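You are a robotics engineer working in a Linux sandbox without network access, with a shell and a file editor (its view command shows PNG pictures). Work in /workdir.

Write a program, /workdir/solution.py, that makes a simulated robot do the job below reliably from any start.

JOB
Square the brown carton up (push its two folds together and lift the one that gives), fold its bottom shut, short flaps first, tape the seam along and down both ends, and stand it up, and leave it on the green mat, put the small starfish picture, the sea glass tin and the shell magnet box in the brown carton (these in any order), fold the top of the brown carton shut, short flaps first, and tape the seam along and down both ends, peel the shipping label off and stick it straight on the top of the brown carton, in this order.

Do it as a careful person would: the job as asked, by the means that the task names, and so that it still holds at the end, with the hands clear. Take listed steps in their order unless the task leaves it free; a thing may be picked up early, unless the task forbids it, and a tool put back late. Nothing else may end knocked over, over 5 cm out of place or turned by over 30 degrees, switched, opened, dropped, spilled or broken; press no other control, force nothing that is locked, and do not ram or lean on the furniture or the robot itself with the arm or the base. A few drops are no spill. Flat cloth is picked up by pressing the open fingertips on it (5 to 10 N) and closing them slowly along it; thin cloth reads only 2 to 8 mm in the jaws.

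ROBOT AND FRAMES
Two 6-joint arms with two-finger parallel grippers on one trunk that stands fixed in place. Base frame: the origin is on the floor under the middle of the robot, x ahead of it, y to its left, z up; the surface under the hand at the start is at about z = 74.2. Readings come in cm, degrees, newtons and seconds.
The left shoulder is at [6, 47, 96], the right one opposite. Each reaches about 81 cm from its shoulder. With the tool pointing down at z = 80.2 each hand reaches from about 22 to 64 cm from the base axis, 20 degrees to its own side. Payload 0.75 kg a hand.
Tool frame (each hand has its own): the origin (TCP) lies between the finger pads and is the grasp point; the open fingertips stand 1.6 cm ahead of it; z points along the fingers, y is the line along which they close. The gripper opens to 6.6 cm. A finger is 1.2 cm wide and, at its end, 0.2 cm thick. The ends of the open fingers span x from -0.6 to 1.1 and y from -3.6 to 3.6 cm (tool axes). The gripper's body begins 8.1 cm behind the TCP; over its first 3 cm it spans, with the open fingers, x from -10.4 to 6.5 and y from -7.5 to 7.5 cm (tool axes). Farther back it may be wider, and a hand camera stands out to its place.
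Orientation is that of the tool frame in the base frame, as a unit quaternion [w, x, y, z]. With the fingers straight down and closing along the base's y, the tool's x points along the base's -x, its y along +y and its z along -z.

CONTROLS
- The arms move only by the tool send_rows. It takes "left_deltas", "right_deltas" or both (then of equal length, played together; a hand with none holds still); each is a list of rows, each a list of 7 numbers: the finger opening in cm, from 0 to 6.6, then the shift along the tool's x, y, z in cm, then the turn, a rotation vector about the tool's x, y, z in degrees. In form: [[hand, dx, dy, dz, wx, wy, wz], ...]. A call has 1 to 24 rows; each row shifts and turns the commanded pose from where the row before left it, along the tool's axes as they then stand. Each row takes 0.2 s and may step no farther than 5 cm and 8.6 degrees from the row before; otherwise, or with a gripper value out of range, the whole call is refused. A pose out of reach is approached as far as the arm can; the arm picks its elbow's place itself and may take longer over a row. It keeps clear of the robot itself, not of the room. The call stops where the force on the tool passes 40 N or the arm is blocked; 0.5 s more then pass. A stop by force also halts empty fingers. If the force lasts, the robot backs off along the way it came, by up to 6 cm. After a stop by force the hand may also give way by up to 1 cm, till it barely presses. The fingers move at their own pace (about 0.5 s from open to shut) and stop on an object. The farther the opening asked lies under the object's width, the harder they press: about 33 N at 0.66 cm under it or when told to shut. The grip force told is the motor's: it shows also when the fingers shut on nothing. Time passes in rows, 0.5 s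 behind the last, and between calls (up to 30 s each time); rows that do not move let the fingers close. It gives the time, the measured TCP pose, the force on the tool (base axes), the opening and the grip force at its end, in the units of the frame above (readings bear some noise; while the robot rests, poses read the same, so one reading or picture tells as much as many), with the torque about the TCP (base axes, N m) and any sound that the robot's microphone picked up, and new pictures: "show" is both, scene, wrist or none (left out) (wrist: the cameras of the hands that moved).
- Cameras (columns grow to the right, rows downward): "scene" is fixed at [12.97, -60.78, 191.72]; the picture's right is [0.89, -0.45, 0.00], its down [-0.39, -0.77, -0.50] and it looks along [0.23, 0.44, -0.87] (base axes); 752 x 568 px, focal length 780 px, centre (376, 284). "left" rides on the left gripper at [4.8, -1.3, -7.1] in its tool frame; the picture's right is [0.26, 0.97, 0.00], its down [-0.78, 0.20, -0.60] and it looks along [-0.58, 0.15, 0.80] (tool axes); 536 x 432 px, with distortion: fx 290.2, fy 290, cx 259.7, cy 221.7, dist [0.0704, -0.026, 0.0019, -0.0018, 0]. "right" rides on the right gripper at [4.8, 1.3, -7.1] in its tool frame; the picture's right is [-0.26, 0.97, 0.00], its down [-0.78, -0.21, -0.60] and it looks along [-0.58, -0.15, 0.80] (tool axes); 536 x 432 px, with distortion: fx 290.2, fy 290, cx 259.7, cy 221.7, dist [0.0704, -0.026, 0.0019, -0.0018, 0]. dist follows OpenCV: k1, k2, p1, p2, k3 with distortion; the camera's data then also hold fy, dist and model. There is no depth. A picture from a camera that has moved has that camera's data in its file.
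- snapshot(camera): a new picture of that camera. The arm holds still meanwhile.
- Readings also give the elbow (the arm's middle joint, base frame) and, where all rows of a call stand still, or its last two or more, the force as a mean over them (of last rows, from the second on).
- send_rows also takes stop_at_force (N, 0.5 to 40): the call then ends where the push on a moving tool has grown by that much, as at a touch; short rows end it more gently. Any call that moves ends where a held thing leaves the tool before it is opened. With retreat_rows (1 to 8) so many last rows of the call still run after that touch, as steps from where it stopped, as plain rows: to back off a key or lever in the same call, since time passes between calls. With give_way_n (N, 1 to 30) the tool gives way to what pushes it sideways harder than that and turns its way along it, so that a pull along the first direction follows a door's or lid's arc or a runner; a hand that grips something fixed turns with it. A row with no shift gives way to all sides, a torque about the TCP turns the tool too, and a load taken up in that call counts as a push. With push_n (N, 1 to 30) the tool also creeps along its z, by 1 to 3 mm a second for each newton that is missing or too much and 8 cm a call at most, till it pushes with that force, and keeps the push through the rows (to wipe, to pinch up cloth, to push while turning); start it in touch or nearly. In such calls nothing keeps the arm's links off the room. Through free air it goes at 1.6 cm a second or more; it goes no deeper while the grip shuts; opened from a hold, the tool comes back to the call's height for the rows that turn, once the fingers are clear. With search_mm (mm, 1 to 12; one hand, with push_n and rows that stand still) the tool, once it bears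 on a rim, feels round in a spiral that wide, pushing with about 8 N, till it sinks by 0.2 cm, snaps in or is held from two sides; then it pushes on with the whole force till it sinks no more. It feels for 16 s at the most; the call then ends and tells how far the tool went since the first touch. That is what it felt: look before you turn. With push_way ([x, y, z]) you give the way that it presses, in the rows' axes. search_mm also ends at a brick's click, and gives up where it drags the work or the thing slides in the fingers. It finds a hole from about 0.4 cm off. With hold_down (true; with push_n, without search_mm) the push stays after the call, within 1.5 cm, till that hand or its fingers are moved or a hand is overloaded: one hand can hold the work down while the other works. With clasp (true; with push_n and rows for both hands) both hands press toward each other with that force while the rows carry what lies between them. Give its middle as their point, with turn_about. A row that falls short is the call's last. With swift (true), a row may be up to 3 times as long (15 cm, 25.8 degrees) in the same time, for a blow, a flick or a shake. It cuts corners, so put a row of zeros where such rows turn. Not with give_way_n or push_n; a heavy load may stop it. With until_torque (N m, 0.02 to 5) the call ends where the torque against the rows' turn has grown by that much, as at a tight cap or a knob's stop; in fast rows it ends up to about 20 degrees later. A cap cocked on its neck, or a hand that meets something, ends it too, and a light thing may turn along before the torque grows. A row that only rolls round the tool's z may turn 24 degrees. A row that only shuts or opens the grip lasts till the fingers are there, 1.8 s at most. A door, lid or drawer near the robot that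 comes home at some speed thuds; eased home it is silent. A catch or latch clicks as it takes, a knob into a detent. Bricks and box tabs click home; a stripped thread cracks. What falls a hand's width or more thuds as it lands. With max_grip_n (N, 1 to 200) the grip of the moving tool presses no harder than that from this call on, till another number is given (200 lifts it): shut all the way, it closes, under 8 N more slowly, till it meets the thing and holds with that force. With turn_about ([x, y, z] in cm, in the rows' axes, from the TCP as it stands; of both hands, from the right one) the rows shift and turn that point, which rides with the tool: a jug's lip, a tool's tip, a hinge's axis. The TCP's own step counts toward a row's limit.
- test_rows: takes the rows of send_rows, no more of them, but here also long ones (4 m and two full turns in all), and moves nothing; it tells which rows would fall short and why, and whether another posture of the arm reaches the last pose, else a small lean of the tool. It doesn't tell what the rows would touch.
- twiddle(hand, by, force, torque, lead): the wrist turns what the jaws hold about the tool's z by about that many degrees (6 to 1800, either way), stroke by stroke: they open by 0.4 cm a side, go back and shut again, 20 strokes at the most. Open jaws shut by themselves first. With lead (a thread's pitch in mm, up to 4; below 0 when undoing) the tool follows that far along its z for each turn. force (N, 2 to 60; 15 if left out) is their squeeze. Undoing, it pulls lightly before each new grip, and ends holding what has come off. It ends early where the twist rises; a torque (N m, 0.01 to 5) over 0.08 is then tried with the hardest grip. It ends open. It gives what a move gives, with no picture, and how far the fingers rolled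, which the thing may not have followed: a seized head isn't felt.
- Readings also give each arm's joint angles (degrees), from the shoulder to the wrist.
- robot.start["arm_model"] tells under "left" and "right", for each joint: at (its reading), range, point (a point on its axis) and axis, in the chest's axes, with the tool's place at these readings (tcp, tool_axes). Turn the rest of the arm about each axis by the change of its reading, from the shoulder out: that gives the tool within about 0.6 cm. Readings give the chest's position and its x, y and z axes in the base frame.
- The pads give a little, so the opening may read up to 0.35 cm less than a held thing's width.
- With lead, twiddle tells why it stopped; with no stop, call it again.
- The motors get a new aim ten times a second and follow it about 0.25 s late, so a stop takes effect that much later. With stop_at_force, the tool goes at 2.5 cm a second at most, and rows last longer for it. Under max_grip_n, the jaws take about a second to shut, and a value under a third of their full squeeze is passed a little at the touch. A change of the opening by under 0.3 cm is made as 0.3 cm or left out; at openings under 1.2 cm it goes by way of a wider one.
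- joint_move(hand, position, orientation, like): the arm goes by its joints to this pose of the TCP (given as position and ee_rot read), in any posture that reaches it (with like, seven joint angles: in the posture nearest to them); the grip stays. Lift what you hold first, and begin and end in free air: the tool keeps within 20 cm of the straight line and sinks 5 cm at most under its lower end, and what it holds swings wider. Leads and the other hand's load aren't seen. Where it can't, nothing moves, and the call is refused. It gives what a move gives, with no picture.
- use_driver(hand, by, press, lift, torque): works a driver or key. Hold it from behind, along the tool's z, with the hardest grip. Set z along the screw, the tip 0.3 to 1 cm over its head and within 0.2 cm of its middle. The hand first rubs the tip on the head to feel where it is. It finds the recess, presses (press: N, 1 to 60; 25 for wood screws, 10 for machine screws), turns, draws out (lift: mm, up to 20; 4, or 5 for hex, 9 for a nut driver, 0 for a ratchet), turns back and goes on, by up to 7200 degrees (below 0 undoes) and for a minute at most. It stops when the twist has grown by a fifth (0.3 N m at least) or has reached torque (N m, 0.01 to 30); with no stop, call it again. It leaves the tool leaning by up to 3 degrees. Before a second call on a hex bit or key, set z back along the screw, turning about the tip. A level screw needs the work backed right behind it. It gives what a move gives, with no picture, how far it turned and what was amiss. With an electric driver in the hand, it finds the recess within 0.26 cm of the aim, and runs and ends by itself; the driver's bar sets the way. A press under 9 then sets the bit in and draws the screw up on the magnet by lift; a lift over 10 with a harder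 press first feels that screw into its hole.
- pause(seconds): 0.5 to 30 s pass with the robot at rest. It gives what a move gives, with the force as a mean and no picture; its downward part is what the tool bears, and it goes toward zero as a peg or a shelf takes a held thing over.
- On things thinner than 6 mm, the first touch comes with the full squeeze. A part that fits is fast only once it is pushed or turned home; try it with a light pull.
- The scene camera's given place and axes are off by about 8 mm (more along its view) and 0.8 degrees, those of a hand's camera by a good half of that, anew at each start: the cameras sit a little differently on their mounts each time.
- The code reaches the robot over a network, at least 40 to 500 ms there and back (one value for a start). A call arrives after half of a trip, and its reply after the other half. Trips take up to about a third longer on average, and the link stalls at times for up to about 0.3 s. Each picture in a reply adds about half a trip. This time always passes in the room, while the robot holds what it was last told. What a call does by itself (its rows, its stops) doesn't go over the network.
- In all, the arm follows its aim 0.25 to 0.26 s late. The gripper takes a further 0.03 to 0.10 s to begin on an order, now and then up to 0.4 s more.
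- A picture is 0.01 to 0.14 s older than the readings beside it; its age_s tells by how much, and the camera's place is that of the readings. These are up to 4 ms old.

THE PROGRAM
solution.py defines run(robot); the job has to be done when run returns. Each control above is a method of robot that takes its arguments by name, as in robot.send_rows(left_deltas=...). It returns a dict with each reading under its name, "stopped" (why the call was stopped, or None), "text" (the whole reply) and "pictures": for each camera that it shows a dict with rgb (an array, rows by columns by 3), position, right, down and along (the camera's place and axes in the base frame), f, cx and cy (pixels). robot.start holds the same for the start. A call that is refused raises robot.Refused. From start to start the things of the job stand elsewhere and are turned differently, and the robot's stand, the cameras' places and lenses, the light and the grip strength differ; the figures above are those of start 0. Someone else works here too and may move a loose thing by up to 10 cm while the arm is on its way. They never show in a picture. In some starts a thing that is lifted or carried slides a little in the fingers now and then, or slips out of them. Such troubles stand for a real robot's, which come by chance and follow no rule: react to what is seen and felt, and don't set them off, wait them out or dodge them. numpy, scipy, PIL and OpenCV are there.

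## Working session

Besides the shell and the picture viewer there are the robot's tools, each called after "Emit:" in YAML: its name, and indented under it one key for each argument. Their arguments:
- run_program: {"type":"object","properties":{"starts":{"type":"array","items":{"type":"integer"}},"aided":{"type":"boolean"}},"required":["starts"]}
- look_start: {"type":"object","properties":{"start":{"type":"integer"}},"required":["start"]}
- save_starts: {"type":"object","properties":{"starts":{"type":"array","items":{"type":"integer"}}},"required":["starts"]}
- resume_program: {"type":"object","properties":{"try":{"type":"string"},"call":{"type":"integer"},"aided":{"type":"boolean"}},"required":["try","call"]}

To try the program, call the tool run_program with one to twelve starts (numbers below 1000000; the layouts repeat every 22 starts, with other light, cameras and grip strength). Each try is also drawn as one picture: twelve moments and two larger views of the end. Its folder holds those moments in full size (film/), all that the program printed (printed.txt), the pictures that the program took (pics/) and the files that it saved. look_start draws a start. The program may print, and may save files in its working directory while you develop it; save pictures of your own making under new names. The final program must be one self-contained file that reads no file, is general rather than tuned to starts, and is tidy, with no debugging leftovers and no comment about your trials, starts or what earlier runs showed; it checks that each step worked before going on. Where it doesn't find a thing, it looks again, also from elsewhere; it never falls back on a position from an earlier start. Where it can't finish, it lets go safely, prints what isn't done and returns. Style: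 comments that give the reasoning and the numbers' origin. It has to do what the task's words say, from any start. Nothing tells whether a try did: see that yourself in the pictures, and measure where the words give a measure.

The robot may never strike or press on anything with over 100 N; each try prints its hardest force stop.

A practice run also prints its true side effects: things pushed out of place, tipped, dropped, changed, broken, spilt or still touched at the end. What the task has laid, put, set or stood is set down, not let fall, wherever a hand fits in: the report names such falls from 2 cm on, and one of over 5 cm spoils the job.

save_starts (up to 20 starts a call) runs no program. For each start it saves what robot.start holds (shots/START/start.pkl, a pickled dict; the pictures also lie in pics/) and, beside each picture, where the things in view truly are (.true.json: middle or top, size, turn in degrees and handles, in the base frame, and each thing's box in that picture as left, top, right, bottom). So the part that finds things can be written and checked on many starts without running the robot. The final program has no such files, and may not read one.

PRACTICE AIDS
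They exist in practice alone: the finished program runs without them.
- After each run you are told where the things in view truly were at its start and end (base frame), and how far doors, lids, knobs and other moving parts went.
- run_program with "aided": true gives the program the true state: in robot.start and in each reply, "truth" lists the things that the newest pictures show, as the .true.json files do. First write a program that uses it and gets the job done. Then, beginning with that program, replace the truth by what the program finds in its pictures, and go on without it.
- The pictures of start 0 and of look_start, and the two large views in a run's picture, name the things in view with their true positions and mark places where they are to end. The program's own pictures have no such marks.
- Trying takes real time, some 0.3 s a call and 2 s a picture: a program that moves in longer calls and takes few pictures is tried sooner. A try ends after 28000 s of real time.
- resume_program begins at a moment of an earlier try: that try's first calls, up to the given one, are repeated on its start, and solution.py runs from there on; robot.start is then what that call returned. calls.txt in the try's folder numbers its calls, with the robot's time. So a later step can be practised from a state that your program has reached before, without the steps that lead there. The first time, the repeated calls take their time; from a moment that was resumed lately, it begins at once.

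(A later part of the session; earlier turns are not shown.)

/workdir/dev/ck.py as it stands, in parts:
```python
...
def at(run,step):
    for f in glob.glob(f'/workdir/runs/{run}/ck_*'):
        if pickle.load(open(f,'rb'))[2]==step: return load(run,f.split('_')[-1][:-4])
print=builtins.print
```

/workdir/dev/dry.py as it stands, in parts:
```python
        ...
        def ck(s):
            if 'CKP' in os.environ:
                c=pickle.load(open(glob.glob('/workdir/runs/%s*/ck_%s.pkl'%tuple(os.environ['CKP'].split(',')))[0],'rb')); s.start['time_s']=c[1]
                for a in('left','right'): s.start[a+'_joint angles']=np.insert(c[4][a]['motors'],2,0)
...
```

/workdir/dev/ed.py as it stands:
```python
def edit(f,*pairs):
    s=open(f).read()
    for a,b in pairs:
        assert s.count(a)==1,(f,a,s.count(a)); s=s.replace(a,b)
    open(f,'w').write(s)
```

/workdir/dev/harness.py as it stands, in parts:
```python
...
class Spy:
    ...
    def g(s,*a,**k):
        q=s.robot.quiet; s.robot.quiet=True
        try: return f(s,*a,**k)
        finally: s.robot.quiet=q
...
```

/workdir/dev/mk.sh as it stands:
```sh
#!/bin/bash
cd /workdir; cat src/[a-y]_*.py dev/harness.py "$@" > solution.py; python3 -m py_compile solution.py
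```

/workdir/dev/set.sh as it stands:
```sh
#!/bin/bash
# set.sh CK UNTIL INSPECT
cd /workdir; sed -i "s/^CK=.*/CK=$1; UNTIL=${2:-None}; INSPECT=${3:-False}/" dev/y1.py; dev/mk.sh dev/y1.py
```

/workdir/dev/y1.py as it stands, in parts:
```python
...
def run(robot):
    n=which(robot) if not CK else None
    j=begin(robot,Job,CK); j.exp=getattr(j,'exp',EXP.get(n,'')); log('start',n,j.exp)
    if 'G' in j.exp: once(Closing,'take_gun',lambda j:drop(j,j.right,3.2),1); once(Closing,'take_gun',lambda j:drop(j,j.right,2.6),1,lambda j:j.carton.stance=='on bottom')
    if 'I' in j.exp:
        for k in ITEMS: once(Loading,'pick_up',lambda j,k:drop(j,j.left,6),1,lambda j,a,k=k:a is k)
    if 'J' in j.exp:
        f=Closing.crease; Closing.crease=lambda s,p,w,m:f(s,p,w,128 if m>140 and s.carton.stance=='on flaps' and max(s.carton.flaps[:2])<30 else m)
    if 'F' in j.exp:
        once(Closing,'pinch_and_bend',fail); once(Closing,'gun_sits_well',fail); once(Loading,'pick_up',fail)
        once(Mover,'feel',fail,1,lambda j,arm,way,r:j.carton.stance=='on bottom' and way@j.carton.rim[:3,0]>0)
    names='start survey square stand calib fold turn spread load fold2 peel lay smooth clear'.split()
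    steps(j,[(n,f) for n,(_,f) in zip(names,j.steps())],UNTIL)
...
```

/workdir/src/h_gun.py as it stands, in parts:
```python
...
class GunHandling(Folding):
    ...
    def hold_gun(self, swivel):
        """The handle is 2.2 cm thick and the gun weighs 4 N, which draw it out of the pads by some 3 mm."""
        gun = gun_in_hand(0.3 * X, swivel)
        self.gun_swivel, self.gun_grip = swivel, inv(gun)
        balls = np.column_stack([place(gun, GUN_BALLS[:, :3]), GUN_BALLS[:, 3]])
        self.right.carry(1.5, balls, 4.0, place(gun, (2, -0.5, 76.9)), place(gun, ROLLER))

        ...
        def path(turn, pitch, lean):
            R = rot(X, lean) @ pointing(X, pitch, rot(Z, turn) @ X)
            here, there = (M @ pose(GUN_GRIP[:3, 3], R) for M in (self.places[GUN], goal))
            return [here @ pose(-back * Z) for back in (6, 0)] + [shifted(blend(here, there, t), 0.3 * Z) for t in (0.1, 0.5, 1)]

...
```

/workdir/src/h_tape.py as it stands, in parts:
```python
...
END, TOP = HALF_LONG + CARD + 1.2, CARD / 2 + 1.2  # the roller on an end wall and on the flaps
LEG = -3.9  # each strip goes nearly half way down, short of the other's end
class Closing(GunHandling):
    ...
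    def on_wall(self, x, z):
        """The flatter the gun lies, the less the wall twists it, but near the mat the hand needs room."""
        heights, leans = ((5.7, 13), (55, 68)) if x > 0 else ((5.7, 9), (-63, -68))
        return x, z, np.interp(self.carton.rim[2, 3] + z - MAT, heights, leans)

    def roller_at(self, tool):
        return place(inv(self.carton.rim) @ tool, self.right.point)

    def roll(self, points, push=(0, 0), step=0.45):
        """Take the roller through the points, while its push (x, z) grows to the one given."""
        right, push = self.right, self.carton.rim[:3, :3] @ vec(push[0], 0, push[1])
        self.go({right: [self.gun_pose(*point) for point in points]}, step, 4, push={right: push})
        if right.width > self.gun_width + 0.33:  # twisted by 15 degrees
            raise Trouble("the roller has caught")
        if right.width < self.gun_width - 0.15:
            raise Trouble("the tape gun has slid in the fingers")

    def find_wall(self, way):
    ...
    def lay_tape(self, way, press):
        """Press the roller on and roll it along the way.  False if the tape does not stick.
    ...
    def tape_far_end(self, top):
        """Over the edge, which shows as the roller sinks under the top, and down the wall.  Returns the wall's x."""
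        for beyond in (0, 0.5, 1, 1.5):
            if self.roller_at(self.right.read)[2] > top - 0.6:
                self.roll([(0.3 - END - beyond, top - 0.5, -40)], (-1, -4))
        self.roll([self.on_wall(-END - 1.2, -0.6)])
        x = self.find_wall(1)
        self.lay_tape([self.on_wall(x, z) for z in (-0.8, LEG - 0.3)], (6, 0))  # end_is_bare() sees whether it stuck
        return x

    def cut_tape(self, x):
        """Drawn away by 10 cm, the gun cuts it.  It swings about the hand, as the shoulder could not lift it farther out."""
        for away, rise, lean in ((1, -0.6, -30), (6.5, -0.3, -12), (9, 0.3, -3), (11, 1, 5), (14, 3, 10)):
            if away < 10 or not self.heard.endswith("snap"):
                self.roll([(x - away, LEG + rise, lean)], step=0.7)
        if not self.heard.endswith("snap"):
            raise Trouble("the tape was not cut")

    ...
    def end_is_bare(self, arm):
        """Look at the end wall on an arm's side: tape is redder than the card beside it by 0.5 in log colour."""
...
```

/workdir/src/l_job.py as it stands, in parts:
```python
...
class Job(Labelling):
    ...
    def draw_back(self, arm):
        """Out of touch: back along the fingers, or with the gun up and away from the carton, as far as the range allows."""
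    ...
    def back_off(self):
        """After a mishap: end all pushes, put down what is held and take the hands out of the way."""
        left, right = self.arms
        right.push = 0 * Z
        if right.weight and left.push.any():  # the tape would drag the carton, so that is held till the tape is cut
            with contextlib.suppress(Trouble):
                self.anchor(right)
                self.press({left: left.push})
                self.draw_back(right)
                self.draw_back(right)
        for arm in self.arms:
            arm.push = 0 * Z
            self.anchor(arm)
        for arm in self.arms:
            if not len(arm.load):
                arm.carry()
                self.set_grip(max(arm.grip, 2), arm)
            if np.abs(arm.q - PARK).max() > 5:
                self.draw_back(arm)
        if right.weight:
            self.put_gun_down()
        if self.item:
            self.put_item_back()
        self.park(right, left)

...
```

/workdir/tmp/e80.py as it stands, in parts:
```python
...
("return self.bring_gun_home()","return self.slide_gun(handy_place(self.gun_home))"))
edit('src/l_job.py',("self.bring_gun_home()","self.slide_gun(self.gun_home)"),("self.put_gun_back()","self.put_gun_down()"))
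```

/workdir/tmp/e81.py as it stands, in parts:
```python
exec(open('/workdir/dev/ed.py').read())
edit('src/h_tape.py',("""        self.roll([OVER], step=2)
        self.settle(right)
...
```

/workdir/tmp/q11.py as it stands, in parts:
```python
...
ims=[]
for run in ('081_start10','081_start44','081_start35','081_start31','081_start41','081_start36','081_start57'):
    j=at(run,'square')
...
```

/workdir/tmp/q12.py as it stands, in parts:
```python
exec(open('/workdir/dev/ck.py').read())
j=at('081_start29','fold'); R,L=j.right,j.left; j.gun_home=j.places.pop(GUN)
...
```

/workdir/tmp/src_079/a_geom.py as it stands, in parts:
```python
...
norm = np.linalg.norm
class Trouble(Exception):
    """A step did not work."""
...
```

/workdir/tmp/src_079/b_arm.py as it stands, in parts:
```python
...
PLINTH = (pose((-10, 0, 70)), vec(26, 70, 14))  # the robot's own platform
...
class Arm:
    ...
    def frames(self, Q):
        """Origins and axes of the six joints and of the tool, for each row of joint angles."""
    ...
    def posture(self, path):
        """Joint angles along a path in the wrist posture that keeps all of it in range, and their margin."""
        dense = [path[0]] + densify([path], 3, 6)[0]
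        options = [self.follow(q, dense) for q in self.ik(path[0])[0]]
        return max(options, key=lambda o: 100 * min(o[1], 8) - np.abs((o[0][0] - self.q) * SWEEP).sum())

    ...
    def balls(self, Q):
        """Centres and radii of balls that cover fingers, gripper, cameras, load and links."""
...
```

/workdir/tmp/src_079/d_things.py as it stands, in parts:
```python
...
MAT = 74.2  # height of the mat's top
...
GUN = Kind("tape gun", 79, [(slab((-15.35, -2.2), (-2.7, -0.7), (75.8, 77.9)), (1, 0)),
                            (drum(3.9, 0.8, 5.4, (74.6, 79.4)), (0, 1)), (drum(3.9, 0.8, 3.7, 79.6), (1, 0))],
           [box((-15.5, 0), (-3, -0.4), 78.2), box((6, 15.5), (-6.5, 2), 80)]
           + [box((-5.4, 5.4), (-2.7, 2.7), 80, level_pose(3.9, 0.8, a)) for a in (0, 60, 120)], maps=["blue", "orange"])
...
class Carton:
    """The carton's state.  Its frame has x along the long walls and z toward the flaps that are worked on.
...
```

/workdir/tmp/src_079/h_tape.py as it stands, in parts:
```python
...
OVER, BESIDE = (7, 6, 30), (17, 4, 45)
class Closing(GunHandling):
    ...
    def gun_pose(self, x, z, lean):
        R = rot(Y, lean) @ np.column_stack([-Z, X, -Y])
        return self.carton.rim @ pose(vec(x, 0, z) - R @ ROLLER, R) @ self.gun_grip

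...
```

View /workdir/runs/081_start29/film/11_775s.png

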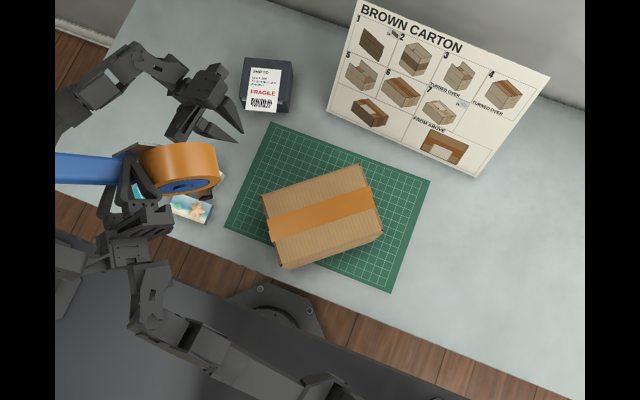

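```bash
cd /workdir; grep -n -A3 '^class .*Trouble\|^class Trouble' src/a_geom.py; cat src/h_close.py
```

```text
17:class Trouble(Exception):
18-    """A step did not work."""
19-
20-
21:class Shortfall(Trouble):
22-    """An arm did not get where it was sent."""
23-
24-
25:class Slipped(Trouble):
26-    """A hand has lost what it held."""
27-
28-
# ----------------------------------------------------------------------------
# Folding an end of the carton shut.  Poses are in the frame of the rim:
# x along the seam, toward the right arm's end, and z up.
# ----------------------------------------------------------------------------
class Folding(Squaring):
    def bending_pose(self, carton, hinge, along, way, angle, gap, lean):
        """One fingertip on a flap that is bent this way by this angle, with the other so far before it."""
        radius, tilt = np.interp(angle, (40, 90), (6.1, 4.5)), np.interp(angle, (0, 40, 70, 110), (3, 8, 20, 12))
        tip = hinge - 0.4 * Z + radius * (Z * cos(angle) + way * sin(angle)) + 0.3 * (Z * sin(angle) - way * cos(angle))
        # Leaning along the crease, the hand's body stays clear of the other flaps.
        R = axes(pointing(way, tilt, along)[:, 2] - along * np.tan(np.radians(lean)), x=along)
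        return carton.rim @ tip_at(tip + gap / 2 * (way * cos(tilt) + Z * sin(tilt)), R)

    def short_flap_pose(self, carton, arm, angle, gap=0.0):
        along = vec(cos(carton.skew), sin(carton.skew), 0) * arm.side
        # The near camera has to dip in between the long flaps before the hand leans to lift the far one over them.
        lean = np.interp(angle, (105, 140), (10, 21))
        return self.bending_pose(carton, -arm.side * HALF_LONG * X - 2.3 * along, along, np.cross(along, Z), angle, gap, lean)

    def from_both_sides(self, force):
        """A force of the left hand, in the carton's axes, and its mirror image for the right hand."""
        return {arm: self.carton.frame[:3, :3] @ (vec(arm.side, arm.side, 1) * force) for arm in self.arms}

    def pinch_and_bend(self, pose_for, way, goal):
        """Pinch two opposite flaps, pull the carton square and to the goal by them, and bend them to 75 degrees."""
        def paths_for(carton):
            states = [(0, CARD), (11, 0.7), (22, 1), (32, 1.4), (42, 1.7), (46, 3.2), (60, 3.2), (75, 3.2)]
            pinch = {arm: pose_for(carton, arm, 0, CARD) for arm in self.arms}
            return {arm: [shifted(pinch[arm], 4.5 * Z), pinch[arm]] + [pose_for(goal, arm, *state) for state in states]
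                    for arm in self.arms}

        paths = self.reach_for_carton(paths_for, 4.5)
        self.go({arm: path[1] for arm, path in paths.items()}, 1)
        self.settle(*self.arms)
        self.set_grip(0, *self.arms, max_grip_n=8)
        self.go({arm: path[2] for arm, path in paths.items()}, 1, 2)
        self.carton = goal
        # The hands stay upright, so the fingers have to part as the flaps lean over between them.
        for grip, part, ahead, down in ((0, np.s_[3:5], 3, 1), (1.4, np.s_[5:7], 4, 2), (3.2, np.s_[7:], 1, 5)):
            self.left.grip = self.right.grip = grip
            self.go({arm: path[part] for arm, path in paths.items()}, 0.6, push=self.from_both_sides(way * ahead - Z * down))

    def crease(self, pose_for, way, most):
        """Bend two flaps on from about 75 degrees and let them go: they spring back by about 55 degrees."""
        def bend(angles, step, force):
            self.go({arm: [pose_for(self.carton, arm, angle) for angle in angles] for arm in self.arms}, step,
                    push=self.from_both_sides(force))

        self.left.grip = self.right.grip = 0
        bend((85, 95), 0.6, -5 * Z)
        bend(np.linspace(95, most, 6)[1:], 0.5, 6.5 * (way * cos(most) - Z * sin(most)))
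        self.settle(*self.arms, within=1.2)
        self.take(self.robot.pause(seconds=15))  # a crease gives way slowly
        bend(np.linspace(most, most - 105, 11)[1:], 1, 0 * Z)
        self.go({arm: shifted(arm.aim, out) for arm, out in self.from_both_sides(4.5 * Z - 1.5 * way).items()})

    def fold_short_flaps(self):
        """The long flaps would jam on short ones that do not rest near 90.  Folded in, these also keep the carton square."""
        def paths_for(carton):
            angles = np.linspace(min(*carton.flaps[:2], 60) - 20, 80, 8)
            paths = {arm: [self.short_flap_pose(carton, arm, angle) for angle in angles] for arm in self.arms}
            return {arm: [shifted(path[0], 4.5 * Z)] + path for arm, path in paths.items()}

        if max(self.carton.flaps[:2]) < 30:
            goal = self.taping_place(self.carton.stance).but(flaps=(40, 40, *self.carton.flaps[2:]))
            self.pinch_and_bend(self.short_flap_pose, X, goal)
        else:
            self.go({arm: path[1:] for arm, path in self.reach_for_carton(paths_for, 0).items()}, 0.7)
        self.crease(self.short_flap_pose, X, 146)
        self.carton = self.carton.but(flaps=(85, 85, *self.carton.flaps[2:]))

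    def long_flap_pose(self, carton, arm, angle):
        inward = -arm.side * Y
        back = np.interp(angle, (-75, -15), (2.5, 0.5))  # the edge of a spread flap rides on the finger's shank
        tip = -inward * HALF_SHORT + 5.5 * (Z * cos(angle) + inward * sin(angle)) + back * (Z * sin(angle) - inward * cos(angle))
        # Each arm comes aslant from its own end.  Flatter fingers would lift the carton by its spread flaps.
        slant, least = (60, 45) if arm is self.left else (30, 27)
        tilt = np.interp(angle, (-20, 20, 90), (least, 45, 40))
        return carton.rim @ tip_at(tip, pointing(rot(Z, slant) @ inward, tilt, -arm.side * Z))

    def fold_long_flaps(self):
        """Both at once, so that the pushes cancel.  False if they jam on a short flap."""
        def paths_for(carton):
            first = min(carton.flaps[2:])
            angles = np.maximum((first, first * 0.67 + 7, first * 0.33 + 14, 22, 35, 50, 65, 78, 90), first - 5)
            paths = {arm: [self.long_flap_pose(carton, arm, angle) for angle in angles] for arm in self.arms}
            return {arm: [shifted(path[0], 3.5 * arm.side * carton.frame[:3, 1])] + path for arm, path in paths.items()}

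        paths = self.reach_for_carton(paths_for, 0)
        for part in (np.s_[1:3], np.s_[3:6]):
            self.go({arm: path[part] for arm, path in paths.items()}, 0.5, push=self.from_both_sides((0, -4, -1.5)))
        for force in (4, 4, 7, 7, 10, 10, 13, 13, None):
            if (self.right.lag() - self.left.lag()) @ self.carton.frame[:3, 1] < 1.2:
                break
            if force is None:
                self.go({arm: path[4::-1] for arm, path in paths.items()}, 1, push=self.from_both_sides((0, 0, 0)))
                return False
            self.press(self.from_both_sides((0, -force, -0.3 * force)), 20)
        self.go({arm: path[6:] for arm, path in paths.items()}, 0.5, push=self.from_both_sides((0, 0, -5)))
        self.carton = self.carton.but(flaps=(90,) * 4)
        return True

    def fold_shut(self):
        """Ends with the left hand holding both long flaps down, one fingertip on each."""
        left, right = self.arms
        if min(self.carton.flaps) > 25:  # folded once already, and perhaps pushed away since
            self.slide_carton(self.taping_place(self.carton.stance).but(flaps=self.carton.flaps), 3)
        for _ in range(3):
            if max(self.carton.flaps[2:]) < 25:
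                self.fold_short_flaps()
            if self.fold_long_flaps():
                break
        else:
            raise Trouble("the flaps jam")
        self.press({right: -7 * Z})
        self.find_carton()
        rim = self.carton.rim
        self.go({left: shifted(left.aim, rim[:3, :3] @ vec(0, 3, 9))}, 1.5, push={left: 0 * Z})
        # Its flap has sprung up to 40 degrees; the outer fingertip takes it down again.
        path = [rim @ tip_at(vec(-7.5, y, z), pointing(X, 45, -Z)) for y, z in ((1.2, 8), (1.2, 3), (0.3, 1.5), (0, 0.4))]
        left.grip = 6.6
        self.go({left: path[0]})
        self.settle(left)
        self.go({left: path[1]}, 0.7)
        # 20 N, at a friction of 0.3, keep the carton from sliding under the roller and the tape's pull.
        self.go({left: path[2:]}, 0.4, push={left: -20 * Z})
        self.go({right: shifted(right.aim, rim[:3, :3] @ vec(0, -4, 5))}, 1.5, push={right: 0 * Z})
```

```bash
cd /workdir; python3 - <<'E'
import sys; sys.path.insert(0,'dev')
from ed import edit
edit('src/a_geom.py',
('''class Slipped(Trouble):''','''class Caught(Trouble):
    """The tape gun has been pushed out of its seat in the fingers."""


class Slipped(Trouble):'''))
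edit('src/h_tape.py',
('''        if right.width > self.gun_width + 0.33:  # twisted by 15 degrees
            raise Trouble("the roller has caught")
        if right.width < self.gun_width - 0.15:
            raise Trouble("the tape gun has slid in the fingers")
''','''        if push.any() and not -0.15 < right.width - self.gun_width < 0.33:  # 3.3 mm are a twist of 15 degrees
            raise Caught("the tape gun has shifted in the fingers")
'''),
('''        self.lay_tape([self.on_wall(x, z) for z in (-0.8, LEG - 0.3)], (6, 0))  # end_is_bare() sees whether it stuck
''','''        with contextlib.suppress(Caught):  # end_is_bare() sees whether it has stuck
            self.lay_tape([self.on_wall(x, z) for z in (-0.8, LEG - 0.3)], (6, 0))
'''))
edit('src/l_job.py',
('''                self.draw_back(right)
                self.draw_back(right)
''','''                x = self.roller_at(right.read)[0]
                if x < 0.5 - END:
                    self.cut_tape(x)
                else:
                    self.draw_back(right)
                    self.draw_back(right)
'''))
E
dev/set.sh None None False; cat > tmp/q9.py <<'E'
exec(open('/workdir/dev/ck.py').read())
j=at('081_start57','fold2'); R=j.right; j.places.pop(GUN,None)
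def rep(p,sw):
    j.hold_gun(sw); Q,m=R.posture([j.gun_pose(*BESIDE),j.gun_pose(0,TOP,15),j.gun_pose(*p)]); P,r=R.balls(Q[-1:]); P=P[0]; M,half=PLINTH
    e=np.abs((P-M[:3,3])@M[:3,:3])-half; g=norm(np.maximum(e,0),axis=-1)+np.minimum(e.max(-1),0)-r; k=g.argmin(); f=R.frames(Q[-1]); t=P[:,2]-r-MAT
    print(np.round(p,1),sw,'m%.0f'%m,np.round(Q[-1]),'plinth %.1f'%g[k],k,'mat %.1f'%t.min(),t.argmin())
for c in ((39.4,-7.7,-48),(40,-7,-47),(42,-7,-47)):
  j.carton=Carton('on bottom',*c,90,(90,)*4); R.grip=2.2
  for sw in (4.8,9.1):
    for p in (j.on_wall(-12.5,-0.8),j.on_wall(-12.5,LEG-0.3),(-12.5,-4.7,-60)): rep(p,sw)
E
python3 tmp/q9.py; D=2 C=-3 dev/dr.sh 0 3 7 14 2>&1 | tail -30
```

```text
[-12.5  -0.8 -68. ] 4.8 m25 [  91.   45.   86.   66.  -62. -112.] plinth 2.2 8 mat 6.2 15
[-12.5  -4.2 -63. ] 4.8 m24 [  91.   46.   88.   64.  -62. -104.] plinth 0.3 8 mat 2.8 15
[-12.5  -4.7 -60. ] 4.8 m25 [  90.   45.   89.   63.  -62. -100.] plinth 0.7 8 mat 2.3 15
[-12.5  -0.8 -68. ] 9.1 m24 [  92.   46.   82.   73.  -63. -117.] plinth 2.5 8 mat 6.2 15
[-12.5  -4.2 -63. ] 9.1 m23 [  92.   47.   84.   71.  -63. -109.] plinth 0.7 8 mat 2.8 15
[-12.5  -4.7 -60. ] 9.1 m24 [  91.   46.   86.   70.  -62. -105.] plinth 1.2 8 mat 2.3 15
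[-12.5  -0.8 -68. ] 4.8 m25 [  91.   45.   86.   65.  -61. -112.] plinth 2.2 8 mat 6.2 15
[-12.5  -4.2 -63. ] 4.8 m24 [  90.   46.   87.   63.  -61. -103.] plinth 0.3 8 mat 2.8 15
[-12.5  -4.7 -60. ] 4.8 m25 [  90.   45.   89.   62.  -61. -100.] plinth 0.7 8 mat 2.3 15
[-12.5  -0.8 -68. ] 9.1 m24 [  92.   46.   82.   72.  -62. -117.] plinth 2.5 8 mat 6.2 15
[-12.5  -4.2 -63. ] 9.1 m23 [  91.   47.   84.   70.  -62. -108.] plinth 0.7 8 mat 2.8 15
[-12.5  -4.7 -60. ] 9.1 m24 [  90.   46.   86.   69.  -61. -105.] plinth 1.2 8 mat 2.3 15
[-12.5  -0.8 -68. ] 4.8 m25 [  88.   45.   86.   63.  -59. -111.] plinth 2.2 8 mat 6.2 15
[-12.5  -4.2 -63. ] 4.8 m24 [  88.   46.   87.   61.  -60. -102.] plinth 0.3 8 mat 2.8 15
[-12.5  -4.7 -60. ] 4.8 m25 [ 87.  45.  89.  60. -59. -99.] plinth 0.7 8 mat 2.3 15
[-12.5  -0.8 -68. ] 9.1 m24 [  89.   46.   82.   70.  -61. -116.] plinth 2.5 8 mat 6.2 15
[-12.5  -4.2 -63. ] 9.1 m23 [  89.   47.   84.   68.  -60. -108.] plinth 0.7 8 mat 2.8 15
[-12.5  -4.7 -60. ] 9.1 m24 [  88.   46.   86.   67.  -60. -104.] plinth 1.2 8 mat 2.3 15
3 19s cpu == end call 467 t 1100 tw 5 4 4 2 1 7 3 2 square_up.go.r:33/3.7/s10 square_up.press.r:36/4.0/s10
0 21s cpu == end call 496 t 1154 tw 3 3 3 1 6 5 3 fold_shut.go.l:21/10.3/s10 tape_seam.hold_beside_.l:25/10.4/s10
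7 18s cpu == end call 462 t 1093 tw 4 5 4 4 5 6 6 6 6 square_up.go.l:8/2.5/s62 fold_shut.go.l:24/12.0/s10 tape_seam.hold_beside_.l:22/12.1/s10
14 19s cpu == end call 491 t 1129 tw 3 3 3 4 5 5 2 square_up.go.l:5/2.2/s68 square_up.go.r:25/1.9/s7 square_up.press.r:28/2.7/s9 stand_on_top.reach_for_ca.l:6/3.8/s61 stand_on_top.go.l:1/4.5/s26 stand_on_top.set_grip.l:1/6.1/s55 fold_shut.go.l:27/11.0/s9 tape_seam.hold_beside_.l:21/11.1/s9
```

```bash
cd /workdir; sed -i 's/((5.7, 9), (-63, -68))/((5.7, 9), (-62, -68))/' src/h_tape.py; dev/set.sh None None False; python3 -c "import ast;ast.parse(open('solution.py').read())"
```

```text
(no output)
```

Emit:
run_program:
  starts: [29,30,35,37,39,41,45,46,47,48,49,51]
  aided: true

```text
start 29: the program ran to its end; ended at 349 s after 181 calls; force stops 3, the hardest at 51 N; side effects: none; picture: runs/082_start29/film.png
truly, at the start (base frame, cm): brown carton middle [47.6, -3.5, 74.4], turned -98.0 degrees; green mat top [47.8, -6.5, 74.2], turned -90.0 degrees; small starfish picture middle [34.0, 24.7, 75.6], turned -88.0 degrees; brown carton inside top [43.4, -2.9, 82.0], turned -98.0 degrees; sea glass tin middle [33.1, 36.7, 75.8], turned 51.0 degrees; shell magnet box middle [43.6, 24.9, 75.6], turned -105.0 degrees; shipping label middle [67.3, 18.4, 81.5], turned -74.0 degrees; brown carton back bottom flap middle [37.0, -17.1, 75.3], turned to 0.0 degrees (shut 90.0, open 0.0); brown carton front bottom flap middle [39.0, -2.3, 74.4], turned to 0.0 degrees (shut 90.0, open 0.0); brown carton left bottom flap middle [39.9, 1.1, 75.0], turned to 0.0 degrees (shut 90.0, open 0.0); brown carton back wall middle [45.5, -18.3, 75.3], turned to 178.0 degrees (shut 90.0, open 0.0); brown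 carton left wall middle [48.1, 0.0, 75.0], turned to 2.0 degrees (shut 90.0, open 0.0); brown carton back top flap middle [54.1, -19.5, 75.3], turned to 0.0 degrees (shut 90.0, open 0.0); brown carton front top flap middle [56.1, -4.7, 74.4], turned to 0.0 degrees (shut 90.0, open 0.0); brown carton left top flap middle [56.2, -1.1, 75.0], turned to 0.0 degrees (shut 90.0, open 0.0); blue tape gun middle [49.0, -42.3, 76.9], turned 17.0 degrees
truly, at the end (base frame, cm): brown carton middle [42.8, -5.1, 74.4], turned -113.0 degrees; green mat top [47.8, -6.5, 74.2], turned -90.0 degrees; small starfish picture middle [34.0, 24.7, 75.6], turned -88.0 degrees; brown carton inside top [38.9, -3.4, 82.0], turned -113.0 degrees; sea glass tin middle [33.1, 36.7, 75.8], turned 51.0 degrees; shell magnet box middle [43.6, 24.9, 75.6], turned -105.0 degrees; shipping label middle [67.3, 18.4, 81.5], turned -74.0 degrees
truly, parts that move: brown carton back bottom flap turns from 90 (shut) to 0 (open) degrees: 0 at the start, 0 to 0 on the way, 0 at the end; brown carton front bottom flap turns from 90 (shut) to 0 (open) degrees: 0 at the start, 0 to 0 on the way, 0 at the end; brown carton left bottom flap turns from 90 (shut) to 0 (open) degrees: 0 at the start, 0 to 0 on the way, 0 at the end; brown carton back wall turns from 90 (shut) to 0 (open) degrees: 178 at the start, 178 to 178 on the way, 178 at the end; brown carton left wall turns from 90 (shut) to 0 (open) degrees: 2 at the start, 2 to 2 on the way, 2 at the end; brown carton back top flap turns from 90 (shut) to 0 (open) degrees: 0 at the start, 0 to 0 on the way, 0 at the end; brown carton front top flap turns from 90 (shut) to 0 (open) degrees: 0 at the start, 0 to 0 on the way, 0 at the end; brown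 carton left top flap turns from 90 (shut) to 0 (open) degrees: 0 at the start, 0 to 0 on the way, 0 at the end
Trouble on the way to square: the arm was stopped: stopped in row 2 (right hand): the force on the tool passed its limit at 49 N (the readings are from after the stop); the commanded pose is now the measured one.
Trouble on the way to square: the arm was stopped: stopped in row 2 (right hand): the force on the tool passed its limit at 45 N (the readings are from after the stop); the commanded pose is now the measured one.
Trouble on the way to square: the arm was stopped: stopped in row 2 (right hand): the force on the tool passed its limit at 51 N (the readings are from after the stop); the commanded pose is now the measured one.

start 30: the program ran to its end; ended at 360 s after 179 calls; force stops 3, the hardest at 48 N; side effects: none; picture: runs/082_start30/film.png
truly, at the start (base frame, cm): brown carton middle [43.1, -3.3, 74.4], turned -115.0 degrees; green mat top [42.8, -1.5, 74.2], turned -90.0 degrees; small starfish picture middle [38.7, 35.8, 75.6], turned 94.0 degrees; brown carton inside top [39.3, -1.5, 82.0], turned -115.0 degrees; sea glass tin middle [28.2, 27.5, 75.8], turned 57.0 degrees; shell magnet box middle [54.1, 34.1, 75.6], turned 95.0 degrees; shipping label middle [66.0, 25.1, 81.5], turned -74.0 degrees; brown carton front bottom flap middle [35.3, 0.4, 74.4], turned to 0.0 degrees (shut 90.0, open 0.0); brown carton left bottom flap middle [37.1, 3.4, 75.0], turned to 0.0 degrees (shut 90.0, open 0.0); brown carton back bottom flap middle [28.8, -13.1, 75.3], turned to 0.0 degrees (shut 90.0, open 0.0); brown carton left wall middle [44.6, -0.1, 75.0], turned to 2.0 degrees (shut 90.0, open 0.0); brown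 carton back wall middle [36.6, -16.8, 75.3], turned to 178.0 degrees (shut 90.0, open 0.0); brown carton right bottom flap middle [27.7, -16.5, 74.6], turned to -0.0 degrees (shut 90.0, open 0.0); brown carton right wall middle [35.1, -20.0, 74.6], turned to 2.0 degrees (shut 90.0, open 0.0); brown carton left top flap middle [52.0, -3.7, 75.0], turned to 0.0 degrees (shut 90.0, open 0.0); brown carton front top flap middle [50.8, -7.0, 74.4], turned to 0.0 degrees (shut 90.0, open 0.0)
truly, at the end (base frame, cm): brown carton middle [41.8, -6.0, 74.4], turned -116.0 degrees; green mat top [42.8, -1.5, 74.2], turned -90.0 degrees; small starfish picture middle [38.7, 35.8, 75.6], turned 94.0 degrees; brown carton inside top [38.0, -4.1, 82.0], turned -116.0 degrees; sea glass tin middle [28.2, 27.5, 75.8], turned 57.0 degrees; shell magnet box middle [54.1, 34.1, 75.6], turned 95.0 degrees; shipping label middle [66.0, 25.1, 81.5], turned -74.0 degrees
truly, parts that move: brown carton front bottom flap turns from 90 (shut) to 0 (open) degrees: 0 at the start, 0 to 0.1 on the way, 0.1 at the end; brown carton left bottom flap turns from 90 (shut) to 0 (open) degrees: 0 at the start, 0 to 0 on the way, 0 at the end; brown carton back bottom flap turns from 90 (shut) to 0 (open) degrees: 0 at the start, 0 to 0 on the way, 0 at the end; brown carton left wall turns from 90 (shut) to 0 (open) degrees: 2 at the start, 2 to 2 on the way, 2 at the end; brown carton back wall turns from 90 (shut) to 0 (open) degrees: 178 at the start, 178 to 178 on the way, 178 at the end; brown carton right bottom flap turns from 90 (shut) to 0 (open) degrees: -0 at the start, -0 to -0 on the way, -0 at the end; brown carton right wall turns from 90 (shut) to 0 (open) degrees: 2 at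 the start, 2 to 2 on the way, 2 at the end; brown carton left top flap turns from 90 (shut) to 0 (open) degrees: 0 at the start, 0 to 0 on the way, 0 at the end
Trouble on the way to square: the arm was stopped: stopped in row 2 (right hand): the force on the tool passed its limit at 48 N (the readings are from after the stop); the commanded pose is now the measured one.
Trouble on the way to square: the arm was stopped: stopped in row 2 (right hand): the force on the tool passed its limit at 48 N (the readings are from after the stop); the commanded pose is now the measured one.
Trouble on the way to square: the arm was stopped: stopped in row 2 (right hand): the force on the tool passed its limit at 46 N (the readings are from after the stop); the commanded pose is now the measured one.

start 35: the program ran to its end; ended at 1968 s after 969 calls; force stops 0; side effects: none; picture: runs/082_start35/film.png
truly, at the start (base frame, cm): brown carton middle [38.5, 3.3, 74.4], turned -83.0 degrees; green mat top [37.8, -1.5, 74.2], turned -90.0 degrees; small starfish picture middle [36.7, 28.8, 75.6], turned 48.0 degrees; brown carton inside top [34.3, 2.8, 82.0], turned -83.0 degrees; sea glass tin middle [24.5, 46.6, 75.8], turned 160.0 degrees; shell magnet box middle [37.8, 42.9, 75.6], turned 3.0 degrees; shipping label middle [54.4, 30.7, 81.5], turned -97.0 degrees; brown carton left bottom flap middle [29.9, 5.7, 75.0], turned to 0.0 degrees (shut 90.0, open 0.0); brown carton front bottom flap middle [30.0, 2.2, 74.4], turned to 0.0 degrees (shut 90.0, open 0.0); brown carton left wall middle [38.1, 6.7, 75.0], turned to 2.0 degrees (shut 90.0, open 0.0); brown carton back bottom flap middle [31.8, -12.7, 75.3], turned to 0.0 degrees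 (shut 90.0, open 0.0); brown carton back wall middle [40.3, -11.6, 75.3], turned to 178.0 degrees (shut 90.0, open 0.0); brown carton left top flap middle [46.3, 7.7, 75.0], turned to 0.0 degrees (shut 90.0, open 0.0); brown carton front top flap middle [47.1, 4.3, 74.4], turned to 0.0 degrees (shut 90.0, open 0.0); brown carton back top flap middle [48.9, -10.6, 75.3], turned to 0.0 degrees (shut 90.0, open 0.0); label feeder middle [57.0, 30.4, 77.7], turned -97.0 degrees
truly, at the end (base frame, cm): brown carton middle [43.6, 2.3, 79.2], turned -57.0 degrees; shipping label middle [37.6, -1.7, 84.2], turned -147.0 degrees
truly, parts that move: brown carton left bottom flap turns from 90 (shut) to 0 (open) degrees: 0 at the start, -0.6 to 143.1 on the way, 89.7 at the end; brown carton front bottom flap turns from 90 (shut) to 0 (open) degrees: 0 at the start, -1.5 to 90.3 on the way, 90 at the end; brown carton left wall turns from 90 (shut) to 0 (open) degrees: 2 at the start, 2 to 127.1 on the way, 89.4 at the end; brown carton back bottom flap turns from 90 (shut) to 0 (open) degrees: 0 at the start, -5.3 to 90.3 on the way, 90 at the end; brown carton back wall turns from 90 (shut) to 0 (open) degrees: 178 at the start, 52.9 to 178 on the way, 90.6 at the end; brown carton left top flap turns from 90 (shut) to 0 (open) degrees: 0 at the start, -1 to 135.5 on the way, 90 at the end; brown carton front top flap turns from 90 (shut) to 0 (open) degrees: 0 at the start, -106.1 to 90.3 on the way, 90.3 at the end; brown carton back top flap turns from 90 (shut) to 0 (open) degrees: 0 at the start, -110.2 to 90.3 on the way, 89.8 at the end

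start 37: the program ran to its end; ended at 1764 s after 944 calls; force stops 2, the hardest at 47 N; side effects: none; picture: runs/082_start37/film.png
truly, at the start (base frame, cm): brown carton middle [44.1, -5.3, 74.4], turned -108.0 degrees; green mat top [47.8, -6.5, 74.2], turned -90.0 degrees; small starfish picture middle [44.9, 22.7, 75.6], turned -11.0 degrees; brown carton inside top [40.1, -4.0, 82.0], turned -108.0 degrees; sea glass tin middle [34.0, 24.7, 75.8], turned -68.0 degrees; shell magnet box middle [43.9, 32.1, 75.6], turned 165.0 degrees; shipping label middle [58.0, 25.9, 81.5], turned -56.0 degrees; label feeder middle [60.1, 27.3, 77.7], turned -56.0 degrees; brown carton front bottom flap middle [35.9, -2.6, 74.4], turned to 0.0 degrees (shut 90.0, open 0.0); brown carton back bottom flap middle [31.3, -16.9, 75.3], turned to 0.0 degrees (shut 90.0, open 0.0); brown carton left bottom flap middle [37.3, 0.6, 75.0], turned to 0.0 degrees (shut 90.0, open 0.0); brown carton right bottom flap middle [30.6, -20.3, 74.6], turned to -0.0 degrees (shut 90.0, open 0.0); brown carton left wall middle [45.2, -1.9, 75.0], turned to 2.0 degrees (shut 90.0, open 0.0); brown carton back wall middle [39.5, -19.5, 75.3], turned to 178.0 degrees (shut 90.0, open 0.0); brown carton right wall middle [38.4, -22.9, 74.6], turned to 2.0 degrees (shut 90.0, open 0.0); brown carton left top flap middle [53.0, -4.4, 75.0], turned to 0.0 degrees (shut 90.0, open 0.0)
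truly, at the end (base frame, cm): brown carton middle [52.4, -2.7, 79.2], turned -56.0 degrees; shipping label middle [46.2, -6.7, 84.2], turned -146.0 degrees
truly, parts that move: brown carton front bottom flap turns from 90 (shut) to 0 (open) degrees: 0 at the start, -4.4 to 90.3 on the way, 90 at the end; brown carton back bottom flap turns from 90 (shut) to 0 (open) degrees: 0 at the start, -7.8 to 90.3 on the way, 90 at the end; brown carton left bottom flap turns from 90 (shut) to 0 (open) degrees: 0 at the start, 0 to 90 on the way, 89.7 at the end; brown carton right bottom flap turns from 90 (shut) to 0 (open) degrees: -0 at the start, -1.1 to 145.2 on the way, 89.7 at the end; brown carton left wall turns from 90 (shut) to 0 (open) degrees: 2 at the start, 2 to 127.2 on the way, 90 at the end; brown carton back wall turns from 90 (shut) to 0 (open) degrees: 178 at the start, 52.8 to 178 on the way, 90.1 at the end; brown carton right wall turns from 90 (shut) to 0 (open) degrees: 2 at the start, 2 to 127.2 on the way, 89.9 at the end; brown carton left top flap turns from 90 (shut) to 0 (open) degrees: 0 at the start, -1.9 to 135.5 on the way, 89.9 at the end
Trouble on the way to square: the arm was stopped: stopped in row 2 (right hand): the force on the tool passed its limit at 47 N (the readings are from after the stop); the commanded pose is now the measured one.
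Trouble on the way to square: the arm was stopped: stopped in row 2 (right hand): the force on the tool passed its limit at 42 N (the readings are from after the stop); the commanded pose is now the measured one.

start 39: the program ran to its end; ended at 353 s after 181 calls; force stops 3, the hardest at 49 N; side effects: none; picture: runs/082_start39/film.png
truly, at the start (base frame, cm): brown carton middle [46.0, -0.2, 74.4], turned -97.0 degrees; green mat top [47.8, -6.5, 74.2], turned -90.0 degrees; small starfish picture middle [65.2, 37.0, 75.6], turned -107.0 degrees; brown carton inside top [41.8, 0.4, 82.0], turned -97.0 degrees; sea glass tin middle [31.9, 31.3, 75.8], turned -121.0 degrees; shell magnet box middle [50.1, 37.3, 75.6], turned 76.0 degrees; shipping label middle [69.1, 20.8, 81.5], turned -96.0 degrees; brown carton back bottom flap middle [35.6, -14.0, 75.3], turned to 0.0 degrees (shut 90.0, open 0.0); brown carton front bottom flap middle [37.4, 0.9, 74.4], turned to 0.0 degrees (shut 90.0, open 0.0); brown carton left bottom flap middle [38.2, 4.3, 75.0], turned to 0.0 degrees (shut 90.0, open 0.0); brown carton right bottom flap middle [35.6, -17.5, 74.6], turned to -0.0 degrees (shut 90.0, open 0.0); brown carton back wall middle [44.2, -15.0, 75.3], turned to 178.0 degrees (shut 90.0, open 0.0); brown carton left wall middle [46.4, 3.3, 75.0], turned to 2.0 degrees (shut 90.0, open 0.0); brown carton right wall middle [43.8, -18.5, 74.6], turned to 2.0 degrees (shut 90.0, open 0.0); brown carton back top flap middle [52.8, -16.1, 75.3], turned to 0.0 degrees (shut 90.0, open 0.0); brown carton left top flap middle [54.6, 2.3, 75.0], turned to 0.0 degrees (shut 90.0, open 0.0)
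truly, at the end (base frame, cm): green mat top [47.8, -6.5, 74.2], turned -90.0 degrees; small starfish picture middle [65.2, 37.0, 75.6], turned -107.0 degrees; brown carton inside top [40.2, -1.0, 82.0], turned -110.0 degrees; sea glass tin middle [31.9, 31.3, 75.8], turned -121.0 degrees; shell magnet box middle [50.1, 37.3, 75.6], turned 76.0 degrees; shipping label middle [69.1, 20.8, 81.5], turned -96.0 degrees
truly, parts that move: brown carton back bottom flap turns from 90 (shut) to 0 (open) degrees: 0 at the start, 0 to 0 on the way, 0 at the end; brown carton front bottom flap turns from 90 (shut) to 0 (open) degrees: 0 at the start, 0 to 0.1 on the way, 0.1 at the end; brown carton left bottom flap turns from 90 (shut) to 0 (open) degrees: 0 at the start, 0 to 0 on the way, 0 at the end; brown carton right bottom flap turns from 90 (shut) to 0 (open) degrees: -0 at the start, -0 to 0.1 on the way, 0.1 at the end; brown carton back wall turns from 90 (shut) to 0 (open) degrees: 178 at the start, 178 to 178 on the way, 178 at the end; brown carton left wall turns from 90 (shut) to 0 (open) degrees: 2 at the start, 2 to 2 on the way, 2 at the end; brown carton right wall turns from 90 (shut) to 0 (open) degrees: 2 at the start, 2 to 2 on the way, 2 at the end; brown carton back top flap turns from 90 (shut) to 0 (open) degrees: 0 at the start, 0 to 0 on the way, 0 at the end
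Trouble on the way to square: the arm was stopped: stopped in row 2 (right hand): the force on the tool passed its limit at 43 N (the readings are from after the stop); the commanded pose is now the measured one.
Trouble on the way to square: the arm was stopped: stopped in row 2 (right hand): the force on the tool passed its limit at 42 N (the readings are from after the stop); the commanded pose is now the measured one.
Trouble on the way to square: the arm was stopped: stopped in row 2 (right hand): the force on the tool passed its limit at 49 N (the readings are from after the stop); the commanded pose is now the measured one.

start 41: the program ran to its end; ended at 443 s after 191 calls; force stops 3, the hardest at 49 N; side effects: none; picture: runs/082_start41/film.png
truly, at the start (base frame, cm): brown carton middle [46.4, 6.1, 74.4], turned -113.0 degrees; green mat top [42.8, -1.5, 74.2], turned -90.0 degrees; small starfish picture middle [43.0, 29.3, 75.6], turned -148.0 degrees; brown carton inside top [42.5, 7.7, 82.0], turned -113.0 degrees; sea glass tin middle [34.6, 41.6, 75.8], turned 145.0 degrees; shell magnet box middle [29.5, 25.5, 75.6], turned 100.0 degrees; shipping label middle [58.1, 30.9, 81.5], turned -81.0 degrees; brown carton back bottom flap middle [32.5, -4.3, 75.3], turned to 0.0 degrees (shut 90.0, open 0.0); brown carton right bottom flap middle [31.5, -7.7, 74.6], turned to -0.0 degrees (shut 90.0, open 0.0); brown carton back wall middle [40.5, -7.7, 75.3], turned to 178.0 degrees (shut 90.0, open 0.0); brown carton right wall middle [39.1, -11.0, 74.6], turned to 2.0 degrees (shut 90.0, open 0.0); brown carton front bottom flap middle [38.4, 9.5, 74.4], turned to 0.0 degrees (shut 90.0, open 0.0); brown carton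 left bottom flap middle [40.2, 12.5, 75.0], turned to 0.0 degrees (shut 90.0, open 0.0); brown carton back top flap middle [48.4, -11.1, 75.3], turned to 0.0 degrees (shut 90.0, open 0.0); brown carton left wall middle [47.7, 9.3, 75.0], turned to 2.0 degrees (shut 90.0, open 0.0); brown carton right top flap middle [46.7, -14.2, 74.6], turned to -0.0 degrees (shut 90.0, open 0.0)
truly, at the end (base frame, cm): brown carton middle [42.9, -4.8, 74.4], turned -115.0 degrees; green mat top [42.8, -1.5, 74.2], turned -90.0 degrees; small starfish picture middle [43.0, 29.3, 75.6], turned -148.0 degrees; brown carton inside top [39.1, -3.0, 82.0], turned -115.0 degrees; sea glass tin middle [34.6, 41.6, 75.8], turned 145.0 degrees; shell magnet box middle [29.5, 25.5, 75.6], turned 100.0 degrees; shipping label middle [58.1, 30.9, 81.5], turned -81.0 degrees
truly, parts that move: brown carton back bottom flap turns from 90 (shut) to 0 (open) degrees: 0 at the start, 0 to 0 on the way, 0 at the end; brown carton right bottom flap turns from 90 (shut) to 0 (open) degrees: -0 at the start, -0 to -0 on the way, 0 at the end; brown carton back wall turns from 90 (shut) to 0 (open) degrees: 178 at the start, 178 to 178 on the way, 178 at the end; brown carton right wall turns from 90 (shut) to 0 (open) degrees: 2 at the start, 2 to 2 on the way, 2 at the end; brown carton front bottom flap turns from 90 (shut) to 0 (open) degrees: 0 at the start, 0 to 0.1 on the way, 0.1 at the end; brown carton left bottom flap turns from 90 (shut) to 0 (open) degrees: 0 at the start, 0 to 0 on the way, 0 at the end; brown carton back top flap turns from 90 (shut) to 0 (open) degrees: 0 at the start, 0 to 0 on the way, 0 at the end; brown carton left wall turns from 90 (shut) to 0 (open) degrees: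 2 at the start, 2 to 2 on the way, 2 at the end
Trouble on the way to square: the arm was stopped: stopped in row 2 (right hand): the force on the tool passed its limit at 49 N (the readings are from after the stop); the commanded pose is now the measured one.
Trouble on the way to square: the arm was stopped: stopped in row 2 (right hand): the force on the tool passed its limit at 48 N (the readings are from after the stop); the commanded pose is now the measured one.
Trouble on the way to square: the arm was stopped: stopped in row 2 (right hand): the force on the tool passed its limit at 43 N (the readings are from after the stop); the commanded pose is now the measured one.

start 45: the program ran to its end; ended at 1406 s after 613 calls; force stops 0; side effects: none; picture: runs/082_start45/film.png
truly, at the start (base frame, cm): green mat top [42.8, -1.5, 74.2], turned -90.0 degrees; small starfish picture middle [38.2, 24.7, 75.7], turned 41.0 degrees; brown carton inside top [42.4, -3.4, 82.0], turned -98.0 degrees; shell magnet box middle [48.2, 39.5, 75.6], turned 144.0 degrees; shipping label middle [64.7, 28.0, 81.5], turned -97.0 degrees; brown carton front bottom flap middle [38.0, -2.7, 74.4], turned to 0.0 degrees (shut 90.0, open 0.0); brown carton left bottom flap middle [38.9, 0.7, 75.0], turned to 0.0 degrees (shut 90.0, open 0.0); brown carton back bottom flap middle [35.9, -17.6, 75.3], turned to 0.0 degrees (shut 90.0, open 0.0); brown carton right bottom flap middle [35.8, -21.1, 74.6], turned to -0.0 degrees (shut 90.0, open 0.0); label feeder middle [67.3, 27.7, 77.7], turned -97.0 degrees; brown carton left wall middle [47.1, -0.5, 75.0], turned to 2.0 degrees (shut 90.0, open 0.0); brown carton back wall middle [44.4, -18.8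, 75.3], turned to 178.0 degrees (shut 90.0, open 0.0); brown carton right wall middle [43.9, -22.3, 74.6], turned to 2.0 degrees (shut 90.0, open 0.0); brown carton left top flap middle [55.2, -1.7, 75.0], turned to 0.0 degrees (shut 90.0, open 0.0); brown carton front top flap middle [55.1, -5.2, 74.4], turned to 0.0 degrees (shut 90.0, open 0.0); brown carton back top flap middle [53.0, -20.1, 75.3], turned to 0.0 degrees (shut 90.0, open 0.0)
truly, at the end (base frame, cm): brown carton middle [46.6, -4.0, 74.4], turned -98.0 degrees; green mat top [42.8, -1.5, 74.2], turned -90.0 degrees; small starfish picture middle [38.2, 24.7, 75.7], turned 41.0 degrees; brown carton inside top [42.4, -3.4, 82.0], turned -98.0 degrees; sea glass tin middle [32.6, 38.0, 75.8], turned 125.0 degrees; shell magnet box middle [48.2, 39.5, 75.6], turned 144.0 degrees; shipping label middle [64.7, 28.0, 81.5], turned -97.0 degrees
truly, parts that move: brown carton front bottom flap turns from 90 (shut) to 0 (open) degrees: 0 at the start, 0 to 0 on the way, 0 at the end; brown carton left bottom flap turns from 90 (shut) to 0 (open) degrees: 0 at the start, 0 to 0 on the way, 0 at the end; brown carton back bottom flap turns from 90 (shut) to 0 (open) degrees: 0 at the start, 0 to 0 on the way, 0 at the end; brown carton right bottom flap turns from 90 (shut) to 0 (open) degrees: -0 at the start, -0 to -0 on the way, -0 at the end; brown carton left wall turns from 90 (shut) to 0 (open) degrees: 2 at the start, 2 to 2 on the way, 2 at the end; brown carton back wall turns from 90 (shut) to 0 (open) degrees: 178 at the start, 178 to 178 on the way, 178 at the end; brown carton right wall turns from 90 (shut) to 0 (open) degrees: 2 at the start, 2 to 2 on the way, 2 at the end; brown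 carton left top flap turns from 90 (shut) to 0 (open) degrees: 0 at the start, 0 to 0 on the way, 0 at the end
Trouble on the way to start: the mat's grid could not be read.
Trouble on the way to start: the mat's grid could not be read.
Trouble on the way to start: the mat's grid could not be read.

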